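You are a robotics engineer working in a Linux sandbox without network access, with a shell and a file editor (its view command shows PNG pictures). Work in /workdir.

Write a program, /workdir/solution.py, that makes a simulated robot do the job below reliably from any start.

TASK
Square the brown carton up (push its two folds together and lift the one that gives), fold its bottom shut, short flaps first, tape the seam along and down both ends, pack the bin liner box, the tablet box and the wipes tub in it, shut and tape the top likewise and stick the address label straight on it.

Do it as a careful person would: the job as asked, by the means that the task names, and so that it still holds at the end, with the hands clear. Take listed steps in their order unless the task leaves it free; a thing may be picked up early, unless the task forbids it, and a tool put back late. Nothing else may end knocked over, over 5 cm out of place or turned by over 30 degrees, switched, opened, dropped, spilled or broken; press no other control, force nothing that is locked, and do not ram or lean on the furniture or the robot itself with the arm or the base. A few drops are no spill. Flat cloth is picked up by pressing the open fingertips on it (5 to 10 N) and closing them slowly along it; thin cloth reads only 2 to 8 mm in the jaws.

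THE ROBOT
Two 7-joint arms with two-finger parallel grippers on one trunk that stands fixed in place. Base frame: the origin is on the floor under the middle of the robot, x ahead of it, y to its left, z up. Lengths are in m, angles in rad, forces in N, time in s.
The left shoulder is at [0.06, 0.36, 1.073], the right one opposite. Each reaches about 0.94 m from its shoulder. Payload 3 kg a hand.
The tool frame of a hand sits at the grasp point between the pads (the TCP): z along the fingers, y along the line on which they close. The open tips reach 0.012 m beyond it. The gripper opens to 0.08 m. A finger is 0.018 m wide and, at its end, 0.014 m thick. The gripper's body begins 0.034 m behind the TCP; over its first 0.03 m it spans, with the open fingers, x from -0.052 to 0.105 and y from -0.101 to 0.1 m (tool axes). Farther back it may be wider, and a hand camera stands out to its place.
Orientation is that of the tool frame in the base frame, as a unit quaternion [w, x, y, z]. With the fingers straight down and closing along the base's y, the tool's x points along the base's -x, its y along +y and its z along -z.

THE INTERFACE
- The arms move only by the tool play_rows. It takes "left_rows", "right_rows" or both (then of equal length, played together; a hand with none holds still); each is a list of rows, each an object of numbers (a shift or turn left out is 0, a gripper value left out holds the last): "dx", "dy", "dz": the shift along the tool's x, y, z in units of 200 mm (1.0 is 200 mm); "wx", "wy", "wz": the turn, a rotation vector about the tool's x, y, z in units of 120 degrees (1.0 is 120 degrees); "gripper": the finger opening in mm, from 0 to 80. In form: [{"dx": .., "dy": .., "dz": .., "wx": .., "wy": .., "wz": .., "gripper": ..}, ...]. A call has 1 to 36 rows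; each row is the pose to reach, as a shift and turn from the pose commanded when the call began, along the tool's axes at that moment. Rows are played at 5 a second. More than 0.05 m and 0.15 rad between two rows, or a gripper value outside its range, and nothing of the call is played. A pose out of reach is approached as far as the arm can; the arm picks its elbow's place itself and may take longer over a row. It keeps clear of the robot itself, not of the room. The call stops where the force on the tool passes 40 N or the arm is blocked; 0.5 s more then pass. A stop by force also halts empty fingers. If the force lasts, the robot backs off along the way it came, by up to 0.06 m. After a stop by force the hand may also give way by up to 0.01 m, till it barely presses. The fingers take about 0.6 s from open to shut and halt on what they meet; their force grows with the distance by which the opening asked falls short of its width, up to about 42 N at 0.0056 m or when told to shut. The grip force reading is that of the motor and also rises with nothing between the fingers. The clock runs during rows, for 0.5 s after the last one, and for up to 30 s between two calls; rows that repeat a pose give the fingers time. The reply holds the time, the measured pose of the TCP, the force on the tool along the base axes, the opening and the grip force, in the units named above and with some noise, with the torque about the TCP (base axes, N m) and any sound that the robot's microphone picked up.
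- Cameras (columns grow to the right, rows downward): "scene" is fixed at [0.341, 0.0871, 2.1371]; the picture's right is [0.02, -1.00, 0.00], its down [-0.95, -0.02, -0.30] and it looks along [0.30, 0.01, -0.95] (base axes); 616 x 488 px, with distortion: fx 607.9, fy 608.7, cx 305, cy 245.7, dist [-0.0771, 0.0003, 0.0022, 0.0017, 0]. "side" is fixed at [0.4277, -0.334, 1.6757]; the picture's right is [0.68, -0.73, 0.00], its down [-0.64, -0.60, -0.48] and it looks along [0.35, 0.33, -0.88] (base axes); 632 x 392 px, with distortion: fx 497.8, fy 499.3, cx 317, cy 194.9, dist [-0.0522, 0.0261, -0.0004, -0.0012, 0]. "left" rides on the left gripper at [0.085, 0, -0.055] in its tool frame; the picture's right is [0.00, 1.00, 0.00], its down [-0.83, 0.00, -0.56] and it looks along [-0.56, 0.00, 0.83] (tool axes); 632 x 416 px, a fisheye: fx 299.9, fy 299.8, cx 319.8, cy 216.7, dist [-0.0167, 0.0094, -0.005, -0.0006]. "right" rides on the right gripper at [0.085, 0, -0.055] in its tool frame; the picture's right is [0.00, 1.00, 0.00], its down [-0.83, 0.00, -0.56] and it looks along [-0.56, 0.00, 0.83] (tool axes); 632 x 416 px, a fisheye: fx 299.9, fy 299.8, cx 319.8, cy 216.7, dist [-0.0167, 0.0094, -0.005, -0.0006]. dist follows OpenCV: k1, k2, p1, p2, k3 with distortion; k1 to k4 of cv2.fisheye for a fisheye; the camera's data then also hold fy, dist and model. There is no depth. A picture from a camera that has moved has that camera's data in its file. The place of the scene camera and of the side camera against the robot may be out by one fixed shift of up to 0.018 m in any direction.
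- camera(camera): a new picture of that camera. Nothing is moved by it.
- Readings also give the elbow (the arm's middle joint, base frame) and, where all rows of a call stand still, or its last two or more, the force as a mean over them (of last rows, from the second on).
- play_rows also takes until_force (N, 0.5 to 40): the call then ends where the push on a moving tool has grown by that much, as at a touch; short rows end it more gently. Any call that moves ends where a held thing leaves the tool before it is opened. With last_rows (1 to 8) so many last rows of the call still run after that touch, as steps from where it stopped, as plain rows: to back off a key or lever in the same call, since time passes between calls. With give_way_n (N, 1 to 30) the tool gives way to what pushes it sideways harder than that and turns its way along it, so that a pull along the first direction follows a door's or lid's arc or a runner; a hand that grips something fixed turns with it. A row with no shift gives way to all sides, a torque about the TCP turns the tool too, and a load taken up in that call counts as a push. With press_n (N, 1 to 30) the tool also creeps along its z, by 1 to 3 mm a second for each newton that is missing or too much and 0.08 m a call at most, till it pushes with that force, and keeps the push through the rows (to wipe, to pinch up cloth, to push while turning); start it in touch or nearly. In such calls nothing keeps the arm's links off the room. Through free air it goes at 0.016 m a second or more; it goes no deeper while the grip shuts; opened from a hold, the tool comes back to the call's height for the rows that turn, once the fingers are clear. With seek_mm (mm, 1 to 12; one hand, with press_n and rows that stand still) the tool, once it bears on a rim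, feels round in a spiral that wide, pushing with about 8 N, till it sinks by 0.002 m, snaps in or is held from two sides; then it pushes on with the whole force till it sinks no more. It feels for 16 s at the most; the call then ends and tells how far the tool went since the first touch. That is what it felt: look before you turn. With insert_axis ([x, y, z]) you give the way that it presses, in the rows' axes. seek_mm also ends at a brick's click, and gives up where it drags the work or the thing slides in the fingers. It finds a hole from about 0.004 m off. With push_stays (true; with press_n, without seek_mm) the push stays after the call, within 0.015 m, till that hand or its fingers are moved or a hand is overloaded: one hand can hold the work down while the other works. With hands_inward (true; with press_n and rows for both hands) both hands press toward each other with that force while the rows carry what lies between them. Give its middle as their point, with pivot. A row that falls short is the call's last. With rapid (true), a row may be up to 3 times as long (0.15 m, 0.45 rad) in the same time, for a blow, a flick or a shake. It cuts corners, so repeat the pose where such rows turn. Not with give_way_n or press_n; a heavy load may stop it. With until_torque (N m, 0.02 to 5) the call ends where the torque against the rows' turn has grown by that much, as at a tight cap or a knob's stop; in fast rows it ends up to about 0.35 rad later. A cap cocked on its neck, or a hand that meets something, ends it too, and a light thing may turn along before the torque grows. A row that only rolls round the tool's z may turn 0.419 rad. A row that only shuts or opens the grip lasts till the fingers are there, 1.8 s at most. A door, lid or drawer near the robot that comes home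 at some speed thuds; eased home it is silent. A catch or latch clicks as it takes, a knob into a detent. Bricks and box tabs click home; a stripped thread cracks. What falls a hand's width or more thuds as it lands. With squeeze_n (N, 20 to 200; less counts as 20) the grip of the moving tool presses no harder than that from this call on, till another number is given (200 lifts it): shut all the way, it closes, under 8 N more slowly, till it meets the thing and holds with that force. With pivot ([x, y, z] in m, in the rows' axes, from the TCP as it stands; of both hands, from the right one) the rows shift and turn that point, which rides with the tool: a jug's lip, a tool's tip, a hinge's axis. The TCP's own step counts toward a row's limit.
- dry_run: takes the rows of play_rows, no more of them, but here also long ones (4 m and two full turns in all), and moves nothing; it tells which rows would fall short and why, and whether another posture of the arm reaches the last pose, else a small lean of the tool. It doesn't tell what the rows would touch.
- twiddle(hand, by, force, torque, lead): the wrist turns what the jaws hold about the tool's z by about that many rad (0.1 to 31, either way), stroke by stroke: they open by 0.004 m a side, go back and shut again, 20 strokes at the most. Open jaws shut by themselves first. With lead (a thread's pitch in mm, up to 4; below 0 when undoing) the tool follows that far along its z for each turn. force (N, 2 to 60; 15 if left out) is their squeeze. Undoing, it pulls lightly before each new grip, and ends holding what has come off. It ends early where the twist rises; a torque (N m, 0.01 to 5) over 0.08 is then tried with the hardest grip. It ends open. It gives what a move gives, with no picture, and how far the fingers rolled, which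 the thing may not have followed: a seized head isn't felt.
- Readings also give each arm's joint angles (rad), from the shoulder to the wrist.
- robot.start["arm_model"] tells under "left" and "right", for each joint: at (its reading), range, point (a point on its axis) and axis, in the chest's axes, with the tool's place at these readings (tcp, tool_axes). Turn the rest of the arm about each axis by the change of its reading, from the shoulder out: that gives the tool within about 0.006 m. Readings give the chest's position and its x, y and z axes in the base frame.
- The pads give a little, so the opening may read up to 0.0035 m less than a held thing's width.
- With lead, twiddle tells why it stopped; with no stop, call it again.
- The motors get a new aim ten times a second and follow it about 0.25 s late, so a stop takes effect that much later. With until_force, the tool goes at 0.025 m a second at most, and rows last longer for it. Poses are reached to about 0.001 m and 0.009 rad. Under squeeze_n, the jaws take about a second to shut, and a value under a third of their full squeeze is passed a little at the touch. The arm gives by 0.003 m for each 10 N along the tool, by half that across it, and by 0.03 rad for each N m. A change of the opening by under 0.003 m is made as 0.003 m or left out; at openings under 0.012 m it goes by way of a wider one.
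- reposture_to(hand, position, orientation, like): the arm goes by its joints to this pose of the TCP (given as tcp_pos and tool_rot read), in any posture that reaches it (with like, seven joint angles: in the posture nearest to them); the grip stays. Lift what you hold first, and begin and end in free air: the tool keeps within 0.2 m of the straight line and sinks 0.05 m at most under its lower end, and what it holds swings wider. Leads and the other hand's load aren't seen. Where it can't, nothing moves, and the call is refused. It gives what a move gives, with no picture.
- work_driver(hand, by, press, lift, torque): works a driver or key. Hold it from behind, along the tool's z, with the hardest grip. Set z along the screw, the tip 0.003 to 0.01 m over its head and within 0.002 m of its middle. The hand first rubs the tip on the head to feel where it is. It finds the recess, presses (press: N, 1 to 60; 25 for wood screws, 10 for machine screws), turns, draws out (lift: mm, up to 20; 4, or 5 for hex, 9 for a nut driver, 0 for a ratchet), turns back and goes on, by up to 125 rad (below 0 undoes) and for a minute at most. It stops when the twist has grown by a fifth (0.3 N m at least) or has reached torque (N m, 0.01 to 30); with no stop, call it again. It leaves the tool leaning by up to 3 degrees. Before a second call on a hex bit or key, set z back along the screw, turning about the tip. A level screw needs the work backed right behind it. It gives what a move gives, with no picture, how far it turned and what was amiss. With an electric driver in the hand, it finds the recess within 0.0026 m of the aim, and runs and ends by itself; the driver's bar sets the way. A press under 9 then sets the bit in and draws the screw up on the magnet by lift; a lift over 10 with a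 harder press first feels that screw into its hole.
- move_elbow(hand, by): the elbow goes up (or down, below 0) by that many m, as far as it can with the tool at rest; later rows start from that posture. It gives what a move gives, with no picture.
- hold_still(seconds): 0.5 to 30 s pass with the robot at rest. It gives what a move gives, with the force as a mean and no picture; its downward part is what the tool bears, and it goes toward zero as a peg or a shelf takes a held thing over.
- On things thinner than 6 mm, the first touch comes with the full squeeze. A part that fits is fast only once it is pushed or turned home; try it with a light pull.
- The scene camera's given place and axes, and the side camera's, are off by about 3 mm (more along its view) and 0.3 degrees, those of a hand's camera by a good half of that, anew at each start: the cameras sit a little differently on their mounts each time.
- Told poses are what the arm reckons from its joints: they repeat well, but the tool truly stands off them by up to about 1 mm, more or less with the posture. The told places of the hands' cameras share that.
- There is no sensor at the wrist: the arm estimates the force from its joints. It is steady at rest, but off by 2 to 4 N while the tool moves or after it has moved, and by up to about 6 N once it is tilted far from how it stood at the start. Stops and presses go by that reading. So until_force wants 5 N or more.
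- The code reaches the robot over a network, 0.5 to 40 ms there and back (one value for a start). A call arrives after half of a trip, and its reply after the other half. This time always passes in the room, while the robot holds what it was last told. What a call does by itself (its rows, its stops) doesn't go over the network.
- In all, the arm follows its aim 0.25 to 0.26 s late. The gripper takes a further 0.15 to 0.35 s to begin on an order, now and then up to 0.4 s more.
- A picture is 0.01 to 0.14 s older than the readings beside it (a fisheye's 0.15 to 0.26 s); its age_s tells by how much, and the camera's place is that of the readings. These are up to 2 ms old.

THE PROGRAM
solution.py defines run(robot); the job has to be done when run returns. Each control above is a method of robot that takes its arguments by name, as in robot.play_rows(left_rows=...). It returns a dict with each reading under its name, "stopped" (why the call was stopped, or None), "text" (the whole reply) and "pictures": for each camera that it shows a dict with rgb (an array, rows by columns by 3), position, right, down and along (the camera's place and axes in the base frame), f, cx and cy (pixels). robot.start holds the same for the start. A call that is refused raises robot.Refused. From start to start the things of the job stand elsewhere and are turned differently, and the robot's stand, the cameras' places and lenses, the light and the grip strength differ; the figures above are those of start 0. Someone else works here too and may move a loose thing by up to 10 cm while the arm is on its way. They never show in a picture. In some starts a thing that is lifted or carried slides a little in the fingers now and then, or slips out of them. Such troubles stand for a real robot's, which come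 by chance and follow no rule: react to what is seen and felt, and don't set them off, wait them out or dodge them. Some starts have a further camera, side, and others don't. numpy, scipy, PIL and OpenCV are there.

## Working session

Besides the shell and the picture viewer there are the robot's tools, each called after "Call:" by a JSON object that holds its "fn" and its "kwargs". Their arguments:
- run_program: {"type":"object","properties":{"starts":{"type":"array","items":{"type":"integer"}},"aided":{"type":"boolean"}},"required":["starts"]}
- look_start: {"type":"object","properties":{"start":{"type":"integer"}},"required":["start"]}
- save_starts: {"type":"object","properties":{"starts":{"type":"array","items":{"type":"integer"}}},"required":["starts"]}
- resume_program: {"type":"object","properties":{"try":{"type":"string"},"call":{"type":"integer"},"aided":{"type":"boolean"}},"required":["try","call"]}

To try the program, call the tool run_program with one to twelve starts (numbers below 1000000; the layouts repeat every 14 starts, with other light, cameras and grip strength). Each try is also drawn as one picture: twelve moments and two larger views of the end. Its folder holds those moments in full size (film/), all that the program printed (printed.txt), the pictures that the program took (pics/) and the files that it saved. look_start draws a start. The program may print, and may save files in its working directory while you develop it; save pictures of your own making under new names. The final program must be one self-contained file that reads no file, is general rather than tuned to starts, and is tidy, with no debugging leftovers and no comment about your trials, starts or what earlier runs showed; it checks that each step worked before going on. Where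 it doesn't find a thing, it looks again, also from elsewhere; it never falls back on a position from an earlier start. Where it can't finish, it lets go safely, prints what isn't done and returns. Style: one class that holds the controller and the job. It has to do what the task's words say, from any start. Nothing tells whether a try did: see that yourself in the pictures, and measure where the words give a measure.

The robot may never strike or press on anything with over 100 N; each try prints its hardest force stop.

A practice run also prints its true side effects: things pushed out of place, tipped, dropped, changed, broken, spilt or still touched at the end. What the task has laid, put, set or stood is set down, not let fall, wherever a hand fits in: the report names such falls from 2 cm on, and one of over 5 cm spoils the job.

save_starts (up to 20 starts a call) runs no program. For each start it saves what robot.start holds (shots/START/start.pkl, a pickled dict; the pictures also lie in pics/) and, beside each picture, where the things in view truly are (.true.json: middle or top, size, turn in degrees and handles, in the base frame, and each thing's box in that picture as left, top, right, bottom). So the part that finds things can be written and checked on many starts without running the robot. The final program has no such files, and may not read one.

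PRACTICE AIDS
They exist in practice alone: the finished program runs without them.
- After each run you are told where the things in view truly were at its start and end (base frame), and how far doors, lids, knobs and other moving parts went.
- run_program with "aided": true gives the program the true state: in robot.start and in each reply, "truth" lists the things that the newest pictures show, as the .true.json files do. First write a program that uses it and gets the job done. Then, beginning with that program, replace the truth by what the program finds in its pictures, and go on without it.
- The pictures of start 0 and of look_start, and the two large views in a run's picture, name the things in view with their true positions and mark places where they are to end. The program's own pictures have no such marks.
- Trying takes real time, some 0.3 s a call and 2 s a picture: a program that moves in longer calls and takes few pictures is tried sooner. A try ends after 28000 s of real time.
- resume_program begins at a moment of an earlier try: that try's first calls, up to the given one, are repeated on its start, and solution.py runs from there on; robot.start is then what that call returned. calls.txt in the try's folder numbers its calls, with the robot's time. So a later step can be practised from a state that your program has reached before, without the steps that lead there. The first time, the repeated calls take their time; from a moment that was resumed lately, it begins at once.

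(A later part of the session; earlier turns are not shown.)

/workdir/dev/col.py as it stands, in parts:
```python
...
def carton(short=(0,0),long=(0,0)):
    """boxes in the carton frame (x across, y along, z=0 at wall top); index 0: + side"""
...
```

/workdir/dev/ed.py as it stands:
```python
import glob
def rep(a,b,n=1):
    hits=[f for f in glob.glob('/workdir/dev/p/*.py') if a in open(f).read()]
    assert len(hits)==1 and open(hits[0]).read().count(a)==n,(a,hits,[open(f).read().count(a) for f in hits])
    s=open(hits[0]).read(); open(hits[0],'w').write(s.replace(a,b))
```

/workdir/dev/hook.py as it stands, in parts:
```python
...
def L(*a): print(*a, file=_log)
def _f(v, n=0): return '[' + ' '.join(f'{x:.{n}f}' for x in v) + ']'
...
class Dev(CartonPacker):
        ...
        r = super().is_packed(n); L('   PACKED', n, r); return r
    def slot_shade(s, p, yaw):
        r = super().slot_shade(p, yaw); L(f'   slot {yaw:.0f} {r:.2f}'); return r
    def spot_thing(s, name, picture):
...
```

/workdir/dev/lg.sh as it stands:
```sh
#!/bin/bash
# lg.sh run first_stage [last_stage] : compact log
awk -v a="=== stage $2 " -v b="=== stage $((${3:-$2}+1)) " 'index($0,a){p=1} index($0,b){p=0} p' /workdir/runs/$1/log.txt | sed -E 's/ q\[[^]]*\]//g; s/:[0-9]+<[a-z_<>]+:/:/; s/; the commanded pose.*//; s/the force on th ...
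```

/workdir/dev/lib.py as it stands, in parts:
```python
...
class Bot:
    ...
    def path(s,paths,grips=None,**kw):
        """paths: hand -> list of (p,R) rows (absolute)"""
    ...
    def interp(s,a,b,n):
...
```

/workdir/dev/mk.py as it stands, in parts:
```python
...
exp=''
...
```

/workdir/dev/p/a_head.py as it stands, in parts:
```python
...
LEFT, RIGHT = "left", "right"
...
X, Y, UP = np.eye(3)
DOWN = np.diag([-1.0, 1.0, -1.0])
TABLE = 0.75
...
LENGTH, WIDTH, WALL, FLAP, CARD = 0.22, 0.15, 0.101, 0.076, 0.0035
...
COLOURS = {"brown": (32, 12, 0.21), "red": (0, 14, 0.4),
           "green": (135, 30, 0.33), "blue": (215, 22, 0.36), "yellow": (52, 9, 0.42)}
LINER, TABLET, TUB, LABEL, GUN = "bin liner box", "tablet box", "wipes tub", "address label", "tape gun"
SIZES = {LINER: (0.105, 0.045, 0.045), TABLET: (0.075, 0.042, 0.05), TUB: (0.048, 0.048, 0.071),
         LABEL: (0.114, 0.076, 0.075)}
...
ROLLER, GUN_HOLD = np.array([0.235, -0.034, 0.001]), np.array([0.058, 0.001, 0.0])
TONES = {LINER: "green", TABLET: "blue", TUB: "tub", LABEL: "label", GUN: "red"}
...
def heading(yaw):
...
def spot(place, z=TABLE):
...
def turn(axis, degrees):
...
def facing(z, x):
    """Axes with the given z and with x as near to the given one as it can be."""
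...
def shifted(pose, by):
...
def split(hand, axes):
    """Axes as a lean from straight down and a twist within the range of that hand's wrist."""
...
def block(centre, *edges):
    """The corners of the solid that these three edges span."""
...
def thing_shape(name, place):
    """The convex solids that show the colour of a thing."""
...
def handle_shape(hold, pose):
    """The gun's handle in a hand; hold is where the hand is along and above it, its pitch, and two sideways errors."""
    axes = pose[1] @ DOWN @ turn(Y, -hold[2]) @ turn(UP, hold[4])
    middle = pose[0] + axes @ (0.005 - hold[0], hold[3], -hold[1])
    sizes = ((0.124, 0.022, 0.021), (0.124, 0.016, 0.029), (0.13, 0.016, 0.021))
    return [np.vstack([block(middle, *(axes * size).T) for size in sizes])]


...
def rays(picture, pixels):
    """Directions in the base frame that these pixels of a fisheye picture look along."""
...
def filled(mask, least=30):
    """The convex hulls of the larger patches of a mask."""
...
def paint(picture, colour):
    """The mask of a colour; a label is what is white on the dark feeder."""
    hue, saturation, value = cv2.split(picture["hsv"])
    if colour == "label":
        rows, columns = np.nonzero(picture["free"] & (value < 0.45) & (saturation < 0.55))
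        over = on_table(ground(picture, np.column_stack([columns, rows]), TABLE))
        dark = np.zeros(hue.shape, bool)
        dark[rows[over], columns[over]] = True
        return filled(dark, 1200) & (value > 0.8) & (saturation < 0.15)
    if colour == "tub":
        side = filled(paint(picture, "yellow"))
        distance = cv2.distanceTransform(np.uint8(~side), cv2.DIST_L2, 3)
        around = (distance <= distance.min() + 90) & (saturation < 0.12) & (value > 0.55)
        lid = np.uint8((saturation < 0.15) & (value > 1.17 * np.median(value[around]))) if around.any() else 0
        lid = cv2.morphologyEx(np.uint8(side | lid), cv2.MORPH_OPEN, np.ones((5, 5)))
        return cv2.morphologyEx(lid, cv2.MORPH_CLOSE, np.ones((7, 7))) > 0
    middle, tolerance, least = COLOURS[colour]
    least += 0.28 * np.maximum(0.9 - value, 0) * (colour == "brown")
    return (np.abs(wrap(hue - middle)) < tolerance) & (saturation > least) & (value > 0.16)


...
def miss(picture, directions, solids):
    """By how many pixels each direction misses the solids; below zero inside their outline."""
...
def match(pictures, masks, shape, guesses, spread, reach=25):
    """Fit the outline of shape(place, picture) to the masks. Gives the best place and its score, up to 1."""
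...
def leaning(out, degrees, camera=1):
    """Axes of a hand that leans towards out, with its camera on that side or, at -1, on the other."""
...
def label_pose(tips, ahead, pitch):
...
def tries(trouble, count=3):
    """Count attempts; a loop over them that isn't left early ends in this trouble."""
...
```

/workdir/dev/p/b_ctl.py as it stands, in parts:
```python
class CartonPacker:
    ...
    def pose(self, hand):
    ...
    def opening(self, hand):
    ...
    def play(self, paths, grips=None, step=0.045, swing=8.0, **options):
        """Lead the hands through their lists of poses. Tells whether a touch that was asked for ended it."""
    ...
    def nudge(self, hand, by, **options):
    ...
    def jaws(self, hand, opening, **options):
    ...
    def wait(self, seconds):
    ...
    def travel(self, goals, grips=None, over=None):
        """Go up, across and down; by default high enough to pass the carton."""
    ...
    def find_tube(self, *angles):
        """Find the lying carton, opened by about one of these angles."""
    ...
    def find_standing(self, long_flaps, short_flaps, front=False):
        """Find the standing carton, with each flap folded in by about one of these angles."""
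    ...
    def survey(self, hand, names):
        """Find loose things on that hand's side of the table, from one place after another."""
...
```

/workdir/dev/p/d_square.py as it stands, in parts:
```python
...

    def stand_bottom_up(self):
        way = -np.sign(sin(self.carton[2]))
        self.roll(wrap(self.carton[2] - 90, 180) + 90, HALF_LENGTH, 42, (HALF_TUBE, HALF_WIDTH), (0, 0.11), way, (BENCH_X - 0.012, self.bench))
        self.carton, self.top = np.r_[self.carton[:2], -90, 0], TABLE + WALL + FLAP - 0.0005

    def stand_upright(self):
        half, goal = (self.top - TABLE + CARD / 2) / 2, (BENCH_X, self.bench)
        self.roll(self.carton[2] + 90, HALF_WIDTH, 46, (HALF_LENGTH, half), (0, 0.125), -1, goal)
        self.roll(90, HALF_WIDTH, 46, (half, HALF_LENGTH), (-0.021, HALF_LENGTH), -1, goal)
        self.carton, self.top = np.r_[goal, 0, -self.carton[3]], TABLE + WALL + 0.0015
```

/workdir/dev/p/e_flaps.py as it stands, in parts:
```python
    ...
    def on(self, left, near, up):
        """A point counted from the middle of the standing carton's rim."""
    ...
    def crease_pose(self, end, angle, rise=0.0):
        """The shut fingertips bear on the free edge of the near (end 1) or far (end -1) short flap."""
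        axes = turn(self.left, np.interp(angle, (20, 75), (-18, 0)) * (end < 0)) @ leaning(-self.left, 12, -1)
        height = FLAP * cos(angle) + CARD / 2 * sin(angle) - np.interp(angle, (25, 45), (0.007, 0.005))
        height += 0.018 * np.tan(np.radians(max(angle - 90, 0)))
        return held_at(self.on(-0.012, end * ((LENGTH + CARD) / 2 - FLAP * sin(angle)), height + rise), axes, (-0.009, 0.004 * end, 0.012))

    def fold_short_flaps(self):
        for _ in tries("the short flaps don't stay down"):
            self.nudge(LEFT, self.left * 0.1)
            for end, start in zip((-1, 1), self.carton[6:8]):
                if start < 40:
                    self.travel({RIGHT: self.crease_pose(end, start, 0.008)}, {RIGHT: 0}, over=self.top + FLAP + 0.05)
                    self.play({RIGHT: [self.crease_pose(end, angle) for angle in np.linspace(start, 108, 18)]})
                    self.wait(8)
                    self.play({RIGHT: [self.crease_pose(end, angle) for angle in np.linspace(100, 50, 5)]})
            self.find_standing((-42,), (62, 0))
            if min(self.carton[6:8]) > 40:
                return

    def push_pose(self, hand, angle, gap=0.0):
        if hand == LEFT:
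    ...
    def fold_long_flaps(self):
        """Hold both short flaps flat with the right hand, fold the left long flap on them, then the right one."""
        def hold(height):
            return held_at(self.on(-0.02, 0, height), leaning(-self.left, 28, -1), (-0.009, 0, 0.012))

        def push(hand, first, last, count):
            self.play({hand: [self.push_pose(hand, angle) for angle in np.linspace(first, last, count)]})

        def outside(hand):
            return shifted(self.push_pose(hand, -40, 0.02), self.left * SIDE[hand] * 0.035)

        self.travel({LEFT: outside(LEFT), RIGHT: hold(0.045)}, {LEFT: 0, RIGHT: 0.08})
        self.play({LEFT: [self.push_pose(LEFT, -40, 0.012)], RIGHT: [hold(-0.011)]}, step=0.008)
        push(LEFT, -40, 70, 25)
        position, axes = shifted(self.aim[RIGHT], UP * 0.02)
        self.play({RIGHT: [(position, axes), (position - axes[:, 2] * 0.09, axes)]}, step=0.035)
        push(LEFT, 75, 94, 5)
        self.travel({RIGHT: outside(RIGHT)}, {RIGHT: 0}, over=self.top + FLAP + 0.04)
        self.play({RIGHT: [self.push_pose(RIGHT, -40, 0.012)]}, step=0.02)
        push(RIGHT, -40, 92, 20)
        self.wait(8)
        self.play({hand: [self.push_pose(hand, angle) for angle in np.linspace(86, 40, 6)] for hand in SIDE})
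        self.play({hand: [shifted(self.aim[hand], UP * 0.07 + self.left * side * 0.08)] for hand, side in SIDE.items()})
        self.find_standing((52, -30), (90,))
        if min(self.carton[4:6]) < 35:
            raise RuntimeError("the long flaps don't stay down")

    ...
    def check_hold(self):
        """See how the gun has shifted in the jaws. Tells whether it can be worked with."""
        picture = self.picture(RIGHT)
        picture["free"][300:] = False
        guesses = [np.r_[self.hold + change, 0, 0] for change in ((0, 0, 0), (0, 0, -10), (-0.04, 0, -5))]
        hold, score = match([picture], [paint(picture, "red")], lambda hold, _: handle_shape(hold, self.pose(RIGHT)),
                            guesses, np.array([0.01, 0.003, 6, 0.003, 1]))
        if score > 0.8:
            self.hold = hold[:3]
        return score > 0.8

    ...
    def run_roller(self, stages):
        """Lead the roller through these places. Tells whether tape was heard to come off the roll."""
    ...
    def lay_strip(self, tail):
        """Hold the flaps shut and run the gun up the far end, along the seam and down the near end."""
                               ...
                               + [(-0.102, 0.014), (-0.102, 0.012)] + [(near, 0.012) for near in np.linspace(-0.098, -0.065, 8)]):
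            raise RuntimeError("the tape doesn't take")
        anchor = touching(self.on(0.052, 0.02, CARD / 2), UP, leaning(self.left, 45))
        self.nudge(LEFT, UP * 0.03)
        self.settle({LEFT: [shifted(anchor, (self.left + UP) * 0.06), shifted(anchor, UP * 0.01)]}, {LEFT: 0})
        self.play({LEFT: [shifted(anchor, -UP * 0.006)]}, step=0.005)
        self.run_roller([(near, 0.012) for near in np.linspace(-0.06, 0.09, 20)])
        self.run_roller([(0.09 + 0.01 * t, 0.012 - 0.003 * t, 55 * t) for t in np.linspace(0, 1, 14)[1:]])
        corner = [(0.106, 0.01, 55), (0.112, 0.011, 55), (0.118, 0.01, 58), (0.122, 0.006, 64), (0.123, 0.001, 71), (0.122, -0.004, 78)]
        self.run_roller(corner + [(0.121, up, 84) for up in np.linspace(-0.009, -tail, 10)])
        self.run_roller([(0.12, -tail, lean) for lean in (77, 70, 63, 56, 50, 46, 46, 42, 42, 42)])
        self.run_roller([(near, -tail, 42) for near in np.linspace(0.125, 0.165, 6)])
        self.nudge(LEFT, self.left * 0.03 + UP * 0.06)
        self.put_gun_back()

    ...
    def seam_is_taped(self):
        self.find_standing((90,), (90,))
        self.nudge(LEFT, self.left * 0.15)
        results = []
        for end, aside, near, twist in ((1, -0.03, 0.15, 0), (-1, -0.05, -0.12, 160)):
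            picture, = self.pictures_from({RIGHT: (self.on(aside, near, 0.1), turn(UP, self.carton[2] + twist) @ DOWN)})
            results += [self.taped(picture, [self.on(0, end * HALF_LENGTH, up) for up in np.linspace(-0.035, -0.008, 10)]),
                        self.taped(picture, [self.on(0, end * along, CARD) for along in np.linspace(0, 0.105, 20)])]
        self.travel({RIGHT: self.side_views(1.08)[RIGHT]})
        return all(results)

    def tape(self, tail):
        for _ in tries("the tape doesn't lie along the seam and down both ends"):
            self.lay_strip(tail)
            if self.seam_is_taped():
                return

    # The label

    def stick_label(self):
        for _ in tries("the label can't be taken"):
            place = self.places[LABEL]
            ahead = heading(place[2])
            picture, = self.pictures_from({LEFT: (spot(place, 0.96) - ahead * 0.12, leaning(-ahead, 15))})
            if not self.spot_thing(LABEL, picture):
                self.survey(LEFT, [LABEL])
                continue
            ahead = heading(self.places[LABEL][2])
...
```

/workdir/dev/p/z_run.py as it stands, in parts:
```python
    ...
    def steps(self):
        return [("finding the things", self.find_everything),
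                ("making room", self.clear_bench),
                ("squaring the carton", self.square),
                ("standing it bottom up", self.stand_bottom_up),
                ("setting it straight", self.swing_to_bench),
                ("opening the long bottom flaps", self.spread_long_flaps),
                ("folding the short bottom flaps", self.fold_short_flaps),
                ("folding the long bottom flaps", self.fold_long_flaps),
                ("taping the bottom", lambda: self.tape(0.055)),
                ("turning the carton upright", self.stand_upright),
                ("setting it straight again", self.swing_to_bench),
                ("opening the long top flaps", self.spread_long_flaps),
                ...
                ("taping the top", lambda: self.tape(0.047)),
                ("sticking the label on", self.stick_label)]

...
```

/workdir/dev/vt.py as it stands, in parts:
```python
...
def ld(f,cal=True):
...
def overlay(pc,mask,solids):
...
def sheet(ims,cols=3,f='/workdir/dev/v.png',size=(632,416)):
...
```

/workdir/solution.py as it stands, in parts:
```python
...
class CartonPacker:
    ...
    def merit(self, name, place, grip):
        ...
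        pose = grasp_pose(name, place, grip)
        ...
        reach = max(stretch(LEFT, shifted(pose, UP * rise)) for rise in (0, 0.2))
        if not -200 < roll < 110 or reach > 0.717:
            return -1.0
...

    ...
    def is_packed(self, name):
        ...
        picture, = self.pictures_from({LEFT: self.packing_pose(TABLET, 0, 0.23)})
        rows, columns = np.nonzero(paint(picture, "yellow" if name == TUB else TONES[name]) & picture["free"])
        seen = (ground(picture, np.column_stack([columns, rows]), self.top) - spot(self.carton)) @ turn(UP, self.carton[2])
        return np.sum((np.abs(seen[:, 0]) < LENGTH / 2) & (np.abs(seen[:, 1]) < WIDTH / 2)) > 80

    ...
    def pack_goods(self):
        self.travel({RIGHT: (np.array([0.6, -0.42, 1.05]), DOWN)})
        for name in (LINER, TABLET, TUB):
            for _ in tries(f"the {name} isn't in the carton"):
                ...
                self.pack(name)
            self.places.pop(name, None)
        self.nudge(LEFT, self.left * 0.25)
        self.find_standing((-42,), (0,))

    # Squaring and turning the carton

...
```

```bash
cd /workdir/dev; python3 - <<'E'
from ed import rep
s=open('p/a_head.py').read()
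a=s.index('        side = filled(paint(picture, "yellow"))'); b=s.index('    middle, tolerance, least = COLOURS')
rep(s[a:b],'''        side = filled(paint(picture, "yellow"))
        distance = cv2.distanceTransform(np.uint8(~side), cv2.DIST_L2, 3)
        near, around = (pale & (distance < reach) for reach in (30, 90))
        if not near.any():
            return side
        tub = cv2.erode(np.uint8(side | (near & (value > 0.95 * np.percentile(value[near], 95)))), np.ones((3, 3)))
        rest = cv2.erode(np.uint8(~side & (~pale | (distance > 130) | (value < np.median(value[around])))), np.ones((7, 7)))
        return filled(cv2.watershed(cv2.GaussianBlur(picture["rgb"], (0, 0), 0.7), np.int32(2 * tub + rest)) == 2)
''')
rep('''    """The mask of a colour; a label is what is white on the dark feeder."""
    hue, saturation, value = cv2.split(picture["hsv"])
''','''    """The mask of a colour. The label is what is pale on the dark feeder, the tub what is yellow and the lid beside it."""
    hue, saturation, value = cv2.split(picture["hsv"])
    pale = (saturation < 0.15) & (value > 0.5)
    if colour == "pale":
        return pale
''')
rep('''        return filled(dark, 1200) & (value > 0.8) & (saturation < 0.15)''','''        return filled(dark, 1200) & pale & (value > 0.8)''')
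rep('''        rows, columns = np.nonzero(paint(picture, "yellow" if name == TUB else TONES[name]) & picture["free"])
''','''        mask = np.uint8(paint(picture, "pale" if name == TUB else TONES[name]) & picture["free"])
        rows, columns = np.nonzero(cv2.erode(mask, np.ones((15, 15) if name == TUB else (3, 3))))
''')
rep('''        return np.sum((np.abs(seen[:, 0]) < LENGTH / 2) & (np.abs(seen[:, 1]) < WIDTH / 2)) > 80''','''        return np.sum((np.abs(seen[:, 0]) < LENGTH / 2) & (np.abs(seen[:, 1]) < WIDTH / 2)) > 150''')
rep('-200 < roll < 110','-210 < roll < 110')
rep('''            self.places.pop(name, None)
        self.nudge(LEFT, self.left * 0.25)
        self.find_standing((-42,), (0,))
''','''            self.places.pop(name, None)
        self.nudge(LEFT, self.left * 0.25)
''')
rep('''        self.travel({RIGHT: (np.array([0.6, -0.42, 1.05]), DOWN)})
''','''        self.find_standing((-42,), (0,))
        self.travel({RIGHT: (np.array([0.6, -0.42, 1.05]), DOWN)})
''')
# short flaps
rep('''        axes = turn(self.left, np.interp(angle, (20, 75), (-18, 0)) * (end < 0)) @ leaning(-self.left, 12, -1)
''','''        axes = turn(self.left, np.interp(angle, (20, 75), (-18, 0)) * (end < 0)) @ turn(UP, 18) @ leaning(-self.left, 12, -1)
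''')
rep('''"""The shut fingertips bear on the free edge of the near (end 1) or far (end -1) short flap."""''','''"""The shut fingertips bear on the free edge of the near (end 1) or far (end -1) short flap.

        They stand askew to the edge, so that it can't slip in between them.
        """''')
rep('''        for _ in tries("the short flaps don't stay down"):
            self.nudge(LEFT, self.left * 0.1)
''','''        for _ in tries("the short flaps don't stay down", 4):
            self.find_standing((-42,), (62, 0))
            if min(self.carton[6:8]) > 40:
                return
            self.nudge(LEFT, self.left * 0.1)
''')
rep('''            self.find_standing((-42,), (62, 0))
            if min(self.carton[6:8]) > 40:
                return

''','''
''')
rep('''        self.travel({LEFT: outside(LEFT), RIGHT: hold(0.045)}''','''        self.find_standing((-42, 52), (62,))
        self.travel({LEFT: outside(LEFT), RIGHT: hold(0.045)}''')
# gun
rep('''        picture["free"][300:] = False
''','''        picture["free"][300:] = False
        picture["free"][350:412, 290:350] = True
''')
rep('''            self.hold = hold[:3]
''','''            self.hold = np.r_[hold[0] - np.clip(hold[0] - GUN_HOLD[0], -0.003, 0.003), hold[1:3]]
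''')
rep('''    middle = pose[0] + axes @ (0.005 - hold[0], hold[3], -hold[1])''','''    middle = pose[0] + axes @ (0.0105 - hold[0], hold[3], -hold[1])''')
rep('''        corner = [(0.106, 0.01, 55), (0.112, 0.011, 55), (0.118, 0.01, 58), (0.122, 0.006, 64), (0.123, 0.001, 71), (0.122, -0.004, 78)]
        self.run_roller(corner + [(0.121, up, 84) for up in np.linspace(-0.009, -tail, 10)])
''','''        corner = [(0.105, 0.01, 55), (0.11, 0.012, 55), (0.117, 0.017, 58), (0.126, 0.015, 64), (0.131, 0.007, 71),
                  (0.132, -0.002, 78), (0.13, -0.007, 84), (0.125, -0.007, 84)]
        self.run_roller(corner + [(0.12, up, 84) for up in np.linspace(-0.007, -tail, 10)])
''')
rep('''            self.lay_strip(tail)
            if self.seam_is_taped():
                return
''','''            self.find_standing((52, 90), (90,))
            self.lay_strip(tail)
            if self.seam_is_taped():
                return
''')
rep('''        self.find_standing((90,), (90,))
        self.nudge(LEFT, self.left * 0.15)
''','''        self.find_standing((90, 52), (90,))
        self.nudge(LEFT, self.left * 0.15)
''')
rep('''    def stand_bottom_up(self):
''','''    def stand_bottom_up(self):
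        self.find_tube(90)
''')
rep('''    def stand_upright(self):
''','''    def stand_upright(self):
        self.find_standing((90,), (90,))
''')
s=open('p/e_flaps.py').read()
a=s.index('    def stick_label(self):')
open('p/e_flaps.py','w').write(s[:a]+'''    def take_label(self):
        """Pinch the end that stands out over the feeder and peel the label off."""
        for _ in tries("the label can't be taken", 4):
            place = self.places[LABEL]
            ahead = heading(place[2])
            picture, = self.pictures_from({LEFT: (spot(place, 0.96) - ahead * 0.12, leaning(-ahead, 15))})
            if not self.spot_thing(LABEL, picture):
                self.survey(LEFT, [LABEL])
                continue
            ahead = heading(self.places[LABEL][2])
            tips = spot(self.places[LABEL], TABLE + SIZES[LABEL][2]) - ahead * 0.044
            self.travel({LEFT: label_pose(tips - ahead * 0.04, ahead, 40)}, {LEFT: 0.03}, over=0.93)
            self.play({LEFT: [label_pose(tips, ahead, 40), label_pose(tips + UP * 0.009, ahead, 40)]}, step=0.008)
            self.jaws(LEFT, 0)
            self.nudge(LEFT, UP * 0.1, step=0.006)
            if self.opening(LEFT) > 0.0001:
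                return

    def stick_label(self):
        """Let the hanging end of the label down on the left flap and lower the rest after it."""
        self.find_standing((90,), (90,))
        self.take_label()
        ahead, end = -self.near, self.on(0.037, -0.057, 0.002)
        self.travel({LEFT: label_pose(end - ahead * 0.077 + UP * 0.09, ahead, 30)}, over=self.top + 0.13)
        self.wait(1)
        stages = ((0.077, 0.064, 30), (0.086, 0.05, 38), (0.092, 0.038, 48), (0.094, 0.03, 55))
        self.play({LEFT: [label_pose(end - ahead * back + UP * up, ahead, pitch) for back, up, pitch in stages]}, step=0.004, swing=3)
        self.jaws(LEFT, 0.014)
        self.nudge(LEFT, UP * 0.02 - ahead * 0.03, step=0.004)
        self.find_label()

    def find_label(self):
        """The place of the label on the carton."""
        def shape(place, _):
            return [corners + UP * (self.top + CARD / 2 - TABLE - SIZES[LABEL][2]) for corners in thing_shape(LABEL, place)]

        pictures, masks = self.find_standing((90,), (90,)), []
        lid = [block(self.on(0, 0, CARD / 2), self.near * LENGTH, self.left * WIDTH, UP * 0.001)]
        for picture in pictures:
            pixels = np.argwhere(np.ones_like(picture["free"]))[:, ::-1]
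            inside = miss(picture, rays(picture, pixels), lid).reshape(picture["free"].shape) < 0
            masks.append(filled(paint(picture, "pale") & inside, 300))
        guess = np.r_[self.on(0.037, 0, 0)[:2], self.carton[2]]
        place, score = match(pictures, masks, shape, [guess], np.array([0.03, 0.03, 20]))
        if score < 0.6:
            raise RuntimeError("the label isn't on the carton")
        return place

    def press_label(self):
        place = self.find_label()
        along = heading(place[2])
        middle, axes = spot(place, self.top), facing(-UP, -along)
        self.travel({LEFT: (middle + along * 0.045 + UP * 0.04, axes), RIGHT: shifted(self.aim[RIGHT], -Y * 0.15)}, {LEFT: 0.03})
        for ahead in np.linspace(0.045, -0.045, 4):
            self.play({LEFT: [(middle + along * ahead + UP * up, axes) for up in (0.025, 0.016, 0.012, 0.009, 0.009, 0.009)]})
            self.nudge(LEFT, UP * 0.016)
        if abs(self.find_label()[2] - self.carton[2]) > 6:
            raise RuntimeError("the label is askew")
''')
rep('''("sticking the label on", self.stick_label)]''','''("sticking the label on", self.stick_label),
                ("pressing the label down straight", self.press_label)]''')
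s=open('hook.py').read()
s=s.replace("    def slot_shade(s","    def find_label(s):\n        try: r = super().find_label()\n        finally: L(f'   LABEL sc {LASTSCORE[0]:.2f}', s.robot.T.get('address label'))\n        L('   LABEL at', _f((spot(r) - spot(s.carton)) @ turn(UP, s.carton[2]) * 1000, 1), f'{r[2] - s.carton[2]:.1f}'); return r\n    def slot_shade(s")
open('hook.py','w').write(s)
E
python3 - <<'E'
import sys; sys.path.insert(0,'/workdir/dev')
from vt import *
run='047_start28'; L=open(f'/workdir/runs/{run}/log.txt').read().split('\n'); ps=[l for l in L if ' pic ' in l][-4:]; print(ps)
ims=[]
for pair in (ps[:2],ps[2:]):
    pcs=[ld(f'{run}/c{int(l.split()[0]):03d}')[0] for l in pair]
    class J(CartonPacker):
        def __init__(s): s.carton=pcs[0]['d']['carton']; s.top=pcs[0]['d']['top']
        def pictures_from(s,g): return pcs
        def match_carton(s,*a):
            r=super().match_carton(*a); print(r); return r
    j=J(); m0=match
    import vt
    def spy(p,m,sh,*a,**k):
        r=m0(p,m,sh,*a,**k)
        if len(r[0])==3: print('label',r); ims.extend(overlay(pp,mm,sh(r[0],pp)) for pp,mm in zip(p,m))
        return r
    vt.match=spy; print(j.find_label()); vt.match=m0; print(ld(f'{run}/c{int(pair[0].split()[0]):03d}')[1].get('address label'))
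sheet(ims,2)
E
```

```text
['312 pic left find_carton:507<find_standing:520', '313 pic right find_carton:507<find_standing:520', '324 pic left find_carton:507<find_standing:520', '325 pic right find_carton:507<find_standing:520']
(array([ 0.6541, -0.062 ,  2.6895,  2.1719, 89.9999, 89.9999, 90.    , 90.    ]), np.float64(0.8525560633084384))
label (array([ 0.6595, -0.024 ,  1.9639]), np.float64(1.0))
[ 0.6595 -0.024   1.9639]
{'name': 'address label', 'centre': [0.659, -0.025, 0.855], 'size': [0.076, 0.114, 0.0], 'yaw': -88.0, 'tilt': 0, 'foot_top_z': [0.854, 0.855]}
(array([ 0.6546, -0.0624,  2.6697,  2.1766, 89.9999, 89.9999, 90.    , 90.    ]), np.float64(0.8346834893986171))
label (array([ 0.66  , -0.0246,  2.1964]), np.float64(1.0))
[ 0.66   -0.0246  2.1964]
{'name': 'address label', 'centre': [0.659, -0.025, 0.855], 'size': [0.076, 0.114, 0.0], 'yaw': -88.0, 'tilt': 0, 'foot_top_z': [0.854, 0.855]}
```

View /workdir/dev/v.png

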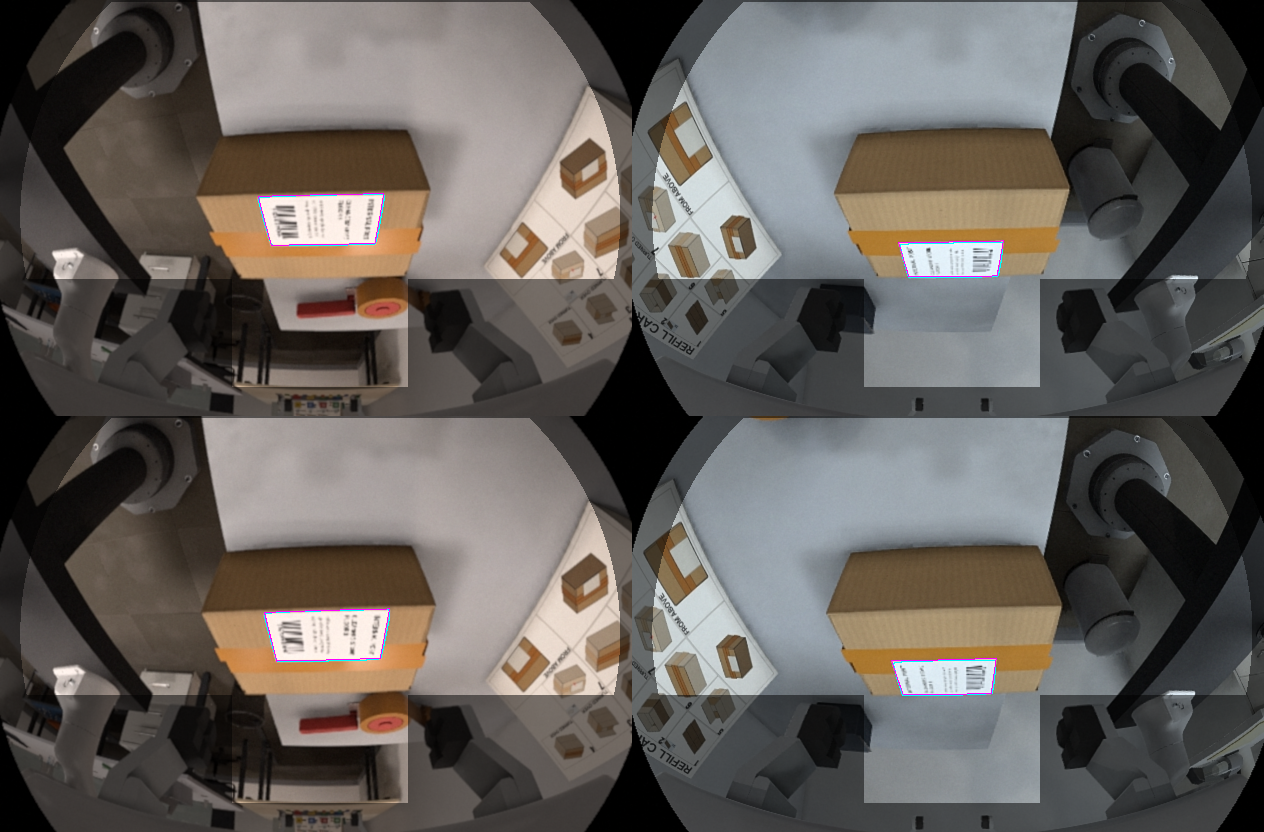

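```bash
cd /workdir
sed -i 's/self.on(0.037, -0.057, 0.002)/self.on(0.037, -0.052, 0.002)/' dev/p/e_flaps.py; python3 dev/mk.py && python3 -c "import ast;ast.parse(open('solution.py').read());print('ok')"; cd dev; python3 t_hold.py | grep 049 | head -4
```

```text
ok
049_start33 126 true u 58.3 [59.1126  0.0685 -0.6429  0.5194 -0.432 ] 0.99
049_start33 141 true u 57.5 [59.2776 -0.2099 -1.1202  0.8463 -0.1883] 0.97
049_start34 123 true u 58.2 [57.8575  1.2204 -0.447   1.0824 -0.0356] 0.99
049_start34 138 true u 58.5 [55.6607  1.4145 -1.6006  1.4331  0.2419] 0.97
```

Call:
{"fn": "run_program", "kwargs": {"starts": [33,35,36], "aided": true}}

```text
start 33: the program ran to its end; ended at 505 s after 206 calls; force stops 0; side effects: none; picture: runs/050_start33/film.png
truly, at the start (base frame, m): brown carton middle [0.705, 0.005, 0.752], turned -93.0 degrees; bin liner box middle [0.695, 0.293, 0.772], turned 153.0 degrees; brown carton inside top [0.661, 0.008, 0.828], turned -93.0 degrees; tablet box middle [0.928, 0.144, 0.775], turned 61.0 degrees; wipes tub middle [0.607, 0.204, 0.785], turned -92.0 degrees; address label middle [0.857, 0.331, 0.825], turned -60.0 degrees; brown carton back wall middle [0.697, -0.145, 0.761], turned to 178.0 degrees (shut 90.0, open 0.0); brown carton back bottom flap middle [0.608, -0.14, 0.761], turned to 0.0 degrees (shut 90.0, open 0.0); brown carton right wall middle [0.695, -0.18, 0.754], turned to 2.0 degrees (shut 90.0, open 0.0); brown carton right bottom flap middle [0.61, -0.175, 0.754], turned to -0.0 degrees (shut 90.0, open 0.0); brown carton back top flap middle [0.786, -0.15, 0.761], turned to 0.0 degrees (shut 90.0, open 0.0); brown carton right top flap middle [0.78, -0.184, 0.754], turned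 to -0.0 degrees (shut 90.0, open 0.0); brown carton left bottom flap middle [0.623, 0.045, 0.758], turned to 0.0 degrees (shut 90.0, open 0.0); brown carton front bottom flap middle [0.617, 0.01, 0.752], turned to 0.0 degrees (shut 90.0, open 0.0); brown carton left wall middle [0.707, 0.04, 0.758], turned to 2.0 degrees (shut 90.0, open 0.0); brown carton front top flap middle [0.794, 0.0, 0.752], turned to 0.0 degrees (shut 90.0, open 0.0)
truly, at the end (base frame, m): brown carton middle [0.733, -0.152, 0.876], turned -9.0 degrees; bin liner box middle [0.695, 0.293, 0.772], turned 153.0 degrees; brown carton inside top [0.744, -0.076, 0.921], turned -9.0 degrees; tablet box middle [0.928, 0.144, 0.775], turned 61.0 degrees; wipes tub middle [0.601, 0.41, 0.785], turned -92.0 degrees; address label middle [0.857, 0.331, 0.825], turned -60.0 degrees; brown carton left bottom flap middle [0.674, -0.067, 0.924], turned to 88.7 degrees (shut 90.0, open 0.0); brown carton front bottom flap middle [0.737, -0.122, 0.95], turned to 52.6 degrees (shut 90.0, open 0.0); brown carton back bottom flap middle [0.757, -0.031, 0.95], turned to 52.8 degrees (shut 90.0, open 0.0); brown carton left wall middle [0.637, -0.06, 0.876], turned to 87.6 degrees (shut 90.0, open 0.0); brown carton right bottom flap middle [0.821, -0.087, 0.924], turned to 88.7 degrees (shut 90.0, open 0.0); brown carton back wall middle [0.762, -0.001, 0.876], turned to 92.4 degrees (shut 90.0, open 0.0); brown carton right wall middle [0.858, -0.094, 0.876], turned to 87.6 degrees (shut 90.0, open 0.0); brown carton left top flap middle [0.637, -0.06, 0.792], turned to 0.0 degrees (shut 90.0, open 0.0); red tape gun middle [0.76, -0.415, 0.779], turned 24.0 degrees; brown carton front top flap middle [0.733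, -0.151, 0.788], turned to 1.5 degrees (shut 90.0, open 0.0)
truly, parts that move: brown carton back wall turns from 90 (shut) to 0 (open) degrees: 178 at the start, 45.6 to 178 on the way, 92.4 at the end; brown carton back bottom flap turns from 90 (shut) to 0 (open) degrees: 0 at the start, -75 to 90.3 on the way, 52.8 at the end; brown carton right wall turns from 90 (shut) to 0 (open) degrees: 2 at the start, 2 to 134.4 on the way, 87.6 at the end; brown carton right bottom flap turns from 90 (shut) to 0 (open) degrees: -0 at the start, -0 to 108.1 on the way, 88.7 at the end; brown carton back top flap turns from 90 (shut) to 0 (open) degrees: 0 at the start, 0 to 7.5 on the way, 0.9 at the end; brown carton right top flap turns from 90 (shut) to 0 (open) degrees: -0 at the start, -0 to -0 on the way, -0 at the end; brown carton left bottom flap turns from 90 (shut) to 0 (open) degrees: 0 at the start, -13.5 to 101.2 on the way, 88.7 at the end; brown carton front bottom flap turns from 90 (shut) to 0 (open) degrees: 0 at the start, -74.6 to 90.1 on the way, 52.6 at the end
trouble in taping the bottom : a pose is out of reach
trouble in taping the bottom : a pose is out of reach
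trouble in taping the bottom : a pose is out of reach
Given up because a pose is out of reach. Not done: taping the bottom; turning the carton upright; setting it straight again; opening the long top flaps; packing the goods; folding the short top flaps; folding the long top flaps; taping the top; sticking the label on; pressing the label down straight

start 35: the program ran to its end; ended at 875 s after 369 calls; force stops 0; side effects: none; picture: runs/050_start35/film.png
truly, at the start (base frame, m): brown carton middle [0.722, 0.032, 0.752], turned -96.0 degrees; bin liner box middle [0.742, 0.263, 0.772], turned -175.0 degrees; brown carton inside top [0.678, 0.037, 0.828], turned -96.0 degrees; tablet box middle [0.892, 0.251, 0.775], turned 127.0 degrees; wipes tub middle [0.637, 0.224, 0.785], turned 139.0 degrees; address label middle [0.775, 0.393, 0.825], turned -63.0 degrees; brown carton back bottom flap middle [0.617, -0.107, 0.761], turned to 0.0 degrees (shut 90.0, open 0.0); brown carton back wall middle [0.706, -0.117, 0.761], turned to 178.0 degrees (shut 90.0, open 0.0); brown carton front bottom flap middle [0.634, 0.042, 0.752], turned to 0.0 degrees (shut 90.0, open 0.0); brown carton left bottom flap middle [0.641, 0.076, 0.758], turned to 0.0 degrees (shut 90.0, open 0.0); label feeder middle [0.798, 0.405, 0.787], turned -63.0 degrees; brown carton back top flap middle [0.794, -0.127, 0.761], turned to 0.0 degrees (shut 90.0, open 0.0); brown carton left wall middle [0.726, 0.067, 0.758], turned to 2.0 degrees (shut 90.0, open 0.0); brown carton front top flap middle [0.81, 0.022, 0.752], turned to 0.0 degrees (shut 90.0, open 0.0); brown carton left top flap middle [0.81, 0.058, 0.758], turned to 0.0 degrees (shut 90.0,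 open 0.0)
truly, at the end (base frame, m): brown carton middle [0.662, -0.128, 0.802], turned 180.0 degrees; bin liner box middle [0.605, -0.06, 0.78], turned 89.0 degrees; brown carton inside top [0.662, -0.051, 0.758], turned 180.0 degrees; tablet box middle [0.674, -0.077, 0.778], turned 93.0 degrees; wipes tub middle [0.657, -0.003, 0.789], turned -99.0 degrees; address label middle [0.775, 0.393, 0.825], turned -63.0 degrees; brown carton back top flap middle [0.658, -0.005, 0.876], turned to 52.7 degrees (shut 90.0, open 0.0); brown carton front top flap middle [0.662, -0.098, 0.876], turned to 52.6 degrees (shut 90.0, open 0.0); brown carton right top flap middle [0.586, -0.05, 0.85], turned to 88.3 degrees (shut 90.0, open 0.0); brown carton left top flap middle [0.733, -0.052, 0.85], turned to 88.3 degrees (shut 90.0, open 0.0); brown carton right wall middle [0.548, -0.051, 0.802], turned to 88.3 degrees (shut 90.0, open 0.0); brown carton back wall middle [0.658, 0.026, 0.802], turned to 91.7 degrees (shut 90.0, open 0.0); brown carton left wall middle [0.771, -0.051, 0.802], turned to 88.3 degrees (shut 90.0, open 0.0); brown carton back bottom flap middle [0.658, -0.012, 0.752], turned to 90.0 degrees (shut 90.0, open 0.0); brown carton front bottom flap middle [0.662, -0.09, 0.752], turned to 90.0 degrees (shut 90.0, open 0.0); brown carton left bottom flap middle [0.733, -0.052, 0.755], turned to 89.7 degrees (shut 90.0, open 0.0)
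truly, parts that move: brown carton back bottom flap turns from 90 (shut) to 0 (open) degrees: 0 at the start, -75.1 to 90.3 on the way, 90 at the end; brown carton back wall turns from 90 (shut) to 0 (open) degrees: 178 at the start, 45.3 to 178 on the way, 91.7 at the end; brown carton front bottom flap turns from 90 (shut) to 0 (open) degrees: 0 at the start, -75.9 to 90.3 on the way, 90 at the end; brown carton left bottom flap turns from 90 (shut) to 0 (open) degrees: 0 at the start, 0 to 107.8 on the way, 89.7 at the end; brown carton back top flap turns from 90 (shut) to 0 (open) degrees: 0 at the start, -75.5 to 90.3 on the way, 52.7 at the end; brown carton left wall turns from 90 (shut) to 0 (open) degrees: 2 at the start, 2 to 134.7 on the way, 88.3 at the end; brown carton front top flap turns from 90 (shut) to 0 (open) degrees: 0 at the start, -74.6 to 90.3 on the way, 52.6 at the end; brown carton left top flap turns from 90 (shut) to 0 (open) degrees: 0 at the start, 0 to 107.4 on the way, 88.3 at the end
trouble in taping the top : the arm was stopped: stopped in row 26 (right hand): the held thing left the tool; the commanded pose is now t
trouble in taping the top : not found: tape gun
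trouble in taping the top : not found: tape gun
Given up because not found: tape gun. Not done: taping the top; sticking the label on; pressing the label down straight

start 36: the program ran to its end; ended at 519 s after 214 calls; force stops 0; side effects: none; picture: runs/050_start36/film.png
truly, at the start (base frame, m): brown carton middle [0.653, 0.034, 0.752], turned -91.0 degrees; bin liner box middle [0.627, 0.339, 0.772], turned -10.0 degrees; brown carton inside top [0.608, 0.035, 0.828], turned -91.0 degrees; tablet box middle [0.71, 0.444, 0.775], turned -8.0 degrees; wipes tub middle [0.618, 0.255, 0.785], turned -163.0 degrees; address label middle [0.791, 0.294, 0.825], turned -88.0 degrees; brown carton back bottom flap middle [0.562, -0.114, 0.761], turned to 0.0 degrees (shut 90.0, open 0.0); brown carton back wall middle [0.65, -0.115, 0.761], turned to 178.0 degrees (shut 90.0, open 0.0); brown carton back top flap middle [0.739, -0.117, 0.761], turned to 0.0 degrees (shut 90.0, open 0.0); brown carton front bottom flap middle [0.564, 0.036, 0.752], turned to 0.0 degrees (shut 90.0, open 0.0); brown carton left bottom flap middle [0.568, 0.071, 0.758], turned to 0.0 degrees (shut 90.0, open 0.0); brown carton left wall middle [0.653, 0.07, 0.758], turned to 2.0 degrees (shut 90.0, open 0.0); brown carton front top flap middle [0.741, 0.033, 0.752], turned to 0.0 degrees (shut 90.0, open 0.0); brown carton left top flap middle [0.738, 0.068, 0.758], turned to 0.0 degrees (shut 90.0, open 0.0); label feeder middle [0.817, 0.295, 0.787], turned -88.0 degrees
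truly, at the end (base frame, m): brown carton middle [0.68, -0.117, 0.876], turned 2.0 degrees; bin liner box middle [0.627, 0.339, 0.772], turned -10.0 degrees; brown carton inside top [0.678, -0.04, 0.921], turned 2.0 degrees; tablet box middle [0.71, 0.444, 0.775], turned -8.0 degrees; wipes tub middle [0.814, 0.424, 0.785], turned -164.0 degrees; address label middle [0.791, 0.294, 0.825], turned -88.0 degrees; brown carton left bottom flap middle [0.606, -0.043, 0.923], turned to 89.9 degrees (shut 90.0, open 0.0); brown carton front bottom flap middle [0.679, -0.078, 0.927], turned to 90.2 degrees (shut 90.0, open 0.0); brown carton back bottom flap middle [0.68, -0.001, 0.927], turned to 90.2 degrees (shut 90.0, open 0.0); brown carton left wall middle [0.568, -0.043, 0.876], turned to 88.4 degrees (shut 90.0, open 0.0); brown carton right bottom flap middle [0.753, -0.036, 0.923], turned to 89.9 degrees (shut 90.0, open 0.0); brown carton back wall middle [0.679, 0.037, 0.876], turned to 91.6 degrees (shut 90.0, open 0.0); brown carton right wall middle [0.792, -0.036, 0.876], turned to 88.4 degrees (shut 90.0, open 0.0); brown carton left top flap middle [0.568, -0.043, 0.792], turned to 0.0 degrees (shut 90.0, open 0.0); red tape gun middle [0.816, -0.359, 0.779], turned -12.0 degrees; brown carton front top flap middle [0.68, -0.116, 0.788], turned to 1.4 degrees (shut 90.0, open 0.0)
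truly, parts that move: brown carton back bottom flap turns from 90 (shut) to 0 (open) degrees: 0 at the start, -74.7 to 90.3 on the way, 90.2 at the end; brown carton back wall turns from 90 (shut) to 0 (open) degrees: 178 at the start, 45.2 to 178 on the way, 91.6 at the end; brown carton back top flap turns from 90 (shut) to 0 (open) degrees: 0 at the start, -0.7 to 6.6 on the way, -0.1 at the end; brown carton front bottom flap turns from 90 (shut) to 0 (open) degrees: 0 at the start, -74.2 to 90.3 on the way, 90.2 at the end; brown carton left bottom flap turns from 90 (shut) to 0 (open) degrees: 0 at the start, 0 to 109.2 on the way, 89.9 at the end; brown carton left wall turns from 90 (shut) to 0 (open) degrees: 2 at the start, 2 to 134.8 on the way, 88.4 at the end; brown carton front top flap turns from 90 (shut) to 0 (open) degrees: 0 at the start, 0 to 2.9 on the way, 1.4 at the end; brown carton left top flap turns from 90 (shut) to 0 (open) degrees: 0 at the start, 0 to 0 on the way, 0 at the end
trouble in taping the bottom : a pose is out of reach
trouble in taping the bottom : a pose is out of reach
trouble in taping the bottom : a pose is out of reach
Given up because a pose is out of reach. Not done: taping the bottom; turning the carton upright; setting it straight again; opening the long top flaps; packing the goods; folding the short top flaps; folding the long top flaps; taping the top; sticking the label on; pressing the label down straight
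```

```bash
cd /workdir; dev/lg.sh 050_start33 6 | cut -c1-170 | sed -E 's/ T\[[^]]*\]//g' | head -16; dev/lg.sh 050_start36 8 | grep -E "run_roller|>>|TAPED|FIT|HOLD|TROUBLE" | cut -c1-150 | head -24; dev/lg.sh 050_start35 15 | sed -E 's/ T\[[^]]*\]//g'| cut -c1-150 | head -16; grep -hE "PACKED|SPOT.*False" runs/050_start35/log.txt | head -12
```

```text
=== stage 6 folding the short bottom flaps after call 91
92 t215 travel:523  |l [668 108 1086] F[-0.6 0.0 0.4] w80.2 g0 |r [668 -232 1086] F[-1.2 -0.8 -0.9] w79.4 g0
   FIT ('[666.8 -62.1]', '[-0.1 0.0 -42.9 -43.1 -0.3 0.2]') sc 0.96
   TRUE front [0.667, -0.139, 0.876] yaw 0.0 tilt 90 inside [0.667, -0.062, 0.921] bB=-43.0 fB=-42.8 bW=90.1 lW=89.9 rW=89.9
95 t217 fold_short_flaps:1206  |l [668 208 1087] F[1.4 -0.2 0.4] w80.2 g0
96 t223 travel:956  |r [777 -68 1017] F[1.1 -0.6 -0.6] w0.0 g22
97 t227 fold_short_flaps:1206  |r [712 -66 940] F[-4.9 -1.9 32.9] w0.0 g22
98 t236 wait:958 hold_still |l [668 207 1087] F[0.5 -0.1 1.6] w80.2 g0 |r [708 -67 920] F[-0.2 0.2 3.5] w0.0 g22
99 t237 fold_short_flaps:1206  |r [720 -67 985] F[0.0 -1.4 -1.2] w0.0 g22
100 t239 travel:956  |r [549 -71 1018] F[-0.4 -0.6 -0.3] w0.0 g22
101 t244 fold_short_flaps:1206  |r [624 -67 935] F[-2.6 -1.0 31.3] w0.0 g22
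102 t252 wait:958 hold_still |l [667 207 1087] F[0.4 -0.8 0.8] w80.2 g0 |r [624 -67 935] F[-2.7 -0.7 31.1] w0.0 g21
103 t254 fold_short_flaps:1206  |r [608 -69 983] F[2.4 -0.8 -1.2] w0.0 g22
104 t259 travel:523  |l [667 108 1087] F[2.0 1.0 1.1] w80.2 g0 |r [667 -231 1086] F[0.6 -1.9 -1.0] w80.2 g0
   FIT ('[753.2 -77.0]', '[-9.4 -1.8 -40.2 -32.3 36.6 62.0]') sc 0.85
   TRUE front [0.738, -0.151, 0.876] yaw -9.0 tilt 90 inside [0.75, -0.075, 0.921] bB=-42.7 fB=-42.4 lB=59.4 rB=41.6 bT=1.3 bW=92.2 lW=87.8 rW=87.8
   FIT ('[676.4 -45.3]', '[1.2 -2.5 52.8 53.8 90.0 90.0]') sc 0.91
   HOLD True [58.0 2.8 -0.5] sc 1.00
139 t342 run_roller:1066  |r [828 -44 1049] F[2.1 1.3 -3.1] w22.2 g29 T[-0.09 -0.65 -0.86]
140 t348 run_roller:1068  |r [775 -45 1120] F[-2.0 1.4 4.5] w21.8 g29 T[0.11 0.22 -0.91]
     >> heard: rip, rip, rip, rip
144 t359 run_roller:1075  |r [620 -49 1119] F[-1.9 1.5 6.1] w21.8 g29 T[-0.01 0.22 -0.87]
     >> heard: rip, rip, rip
145 t362 run_roller:1076  |r [450 -54 1067] F[-1.7 1.0 1.9] w21.8 g29 T[0.18 -0.63 -0.59]
     >> heard: rip
146 t366 run_roller:1079  |r [382 -55 923] F[-8.6 0.3 -2.7] w21.8 g29 T[-0.14 0.45 -0.87]
     >> heard: rip, rip
147 t369 run_roller:1080  |r [463 -53 1026] F[-7.6 -0.3 -5.7] w21.8 g29 T[0.00 0.66 -1.24]
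     >> heard: snap
148 t371 run_roller:1081  |r [418 -54 1026] F[-2.5 1.4 -3.9] w21.8 g28 T[0.08 0.32 -0.79]
   HOLD True [51.5 4.3 -1.8] sc 0.98
     >> stopped in row 6 (right hand): touch
   FIT ('[677.2 -39.4]', '[3.2 -2.9 75.3 74.3 90.0 90.0]') sc 0.86
   TAPED True [0.45 0.84 0.82 0.42]
   TAPED True [0.43 0.72 0.71 0.43]
     >> right hand out of reach, approached as far as the arm can: row 22 (row 22: the arm is stretched; short by 0.011 m and 0.105 rad)
!!! TROUBLE a pose is out of reach
     >> right hand out of reach, approached as far as the arm can: row 2 (row 2: the arm is stretched; short by 0.009 m and 0.0 rad)
   FIT ('[677.5 -39.1]', '[3.2 -3.1 70.0 74.4 90.0 90.0]') sc 0.84
     >> right hand out of reach, approached as far as the arm can: row 34 (row 34: the arm is stretched; short by 0.018 m and 0.0 rad)
=== stage 15 taping the top after call 314
315 t777 travel:523  |l [659 117 1013] F[-0.4 -0.5 0.7] w80.0 g0 |r [659 -224 1013] F[1.3 -1.9 0.5] w80.0 g0
   FIT ('[659.4 -52.4]', '[0.7 1.1 52.8 53.7 90.0 90.0]') sc 0.85
   TRUE front [0.663, -0.128, 0.802] yaw -180.0 tilt 90 inside [0.663, -0.051, 0.758] bB=90.0 fB=90.0 lB=89.7 bT=52.7 fT=52.2 lT=88.3 rT=88.4 bW=91.7 
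318 t783 travel:1058  |l [581 -54 924] F[0.3 0.3 0.7] w36.3 g0 |r [779 -427 980] F[1.3 -2.1 -0.2] w80.0 g0
319 t785 lay_strip:1104  |l [582 -54 867] F[0.9 0.7 10.5] w35.1 g0
320 t787 travel:1024  |r [779 -428 920] F[2.3 -1.4 1.0] w80.0 g0
   SPOT tape gun True [ 0.7263 -0.4468 21.4994] sc 1.00 err [-1.7 1.2] 0.5 z0.779 tilt 0
322 t789 take_gun:1060  |r [780 -425 840] F[-0.4 -1.0 2.3] w35.9 g0
323 t792 take_gun:1060  |r [780 -425 780] F[0.4 -2.3 2.9] w35.9 g0
324 t793 jaws:1030  |r [780 -425 780] F[1.7 -2.5 2.3] w21.8 g29
325 t795 take_gun:1060  |r [780 -426 810] F[2.0 -3.2 -3.0] w21.8 g28
326 t797 take_gun:1060  |r [780 -425 1030] F[1.4 -1.2 -3.0] w21.8 g28
327 t803 lay_strip:1104  |r [713 -312 1168] F[3.1 -1.5 -0.5] w0.0 g23
     >> heard: thud
     >> stopped in row 26 (right hand): the held thing left the tool
   PACKED bin liner box False
   PACKED bin liner box True
   PACKED tablet box False
   PACKED tablet box True
   PACKED wipes tub False
   PACKED wipes tub True
   SPOT tape gun False [ 0.7263 -0.4468 21.4994] sc 0.00 err [-200.7 -401.8] -23.5 z0.779 tilt 0
   SPOT tape gun False [ 0.7263 -0.4468 21.4994] sc 0.34 err [-200.7 -401.8] -23.5 z0.779 tilt 0
   SPOT tape gun False [ 0.7263 -0.4468 21.4994] sc 0.38 err [-200.7 -401.8] -23.5 z0.779 tilt 0
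   SPOT tape gun False [ 0.7263 -0.4468 21.4994] sc 0.36 err [-200.7 -401.8] -23.5 z0.779 tilt 0
   SPOT tape gun False [ 0.7263 -0.4468 21.4994] sc 0.25 err [-200.7 -401.8] -23.5 z0.779 tilt 0
   SPOT tape gun False [ 0.7263 -0.4468 21.4994] sc 0.00 err [-200.7 -401.8] -23.5 z0.779 tilt 0
```

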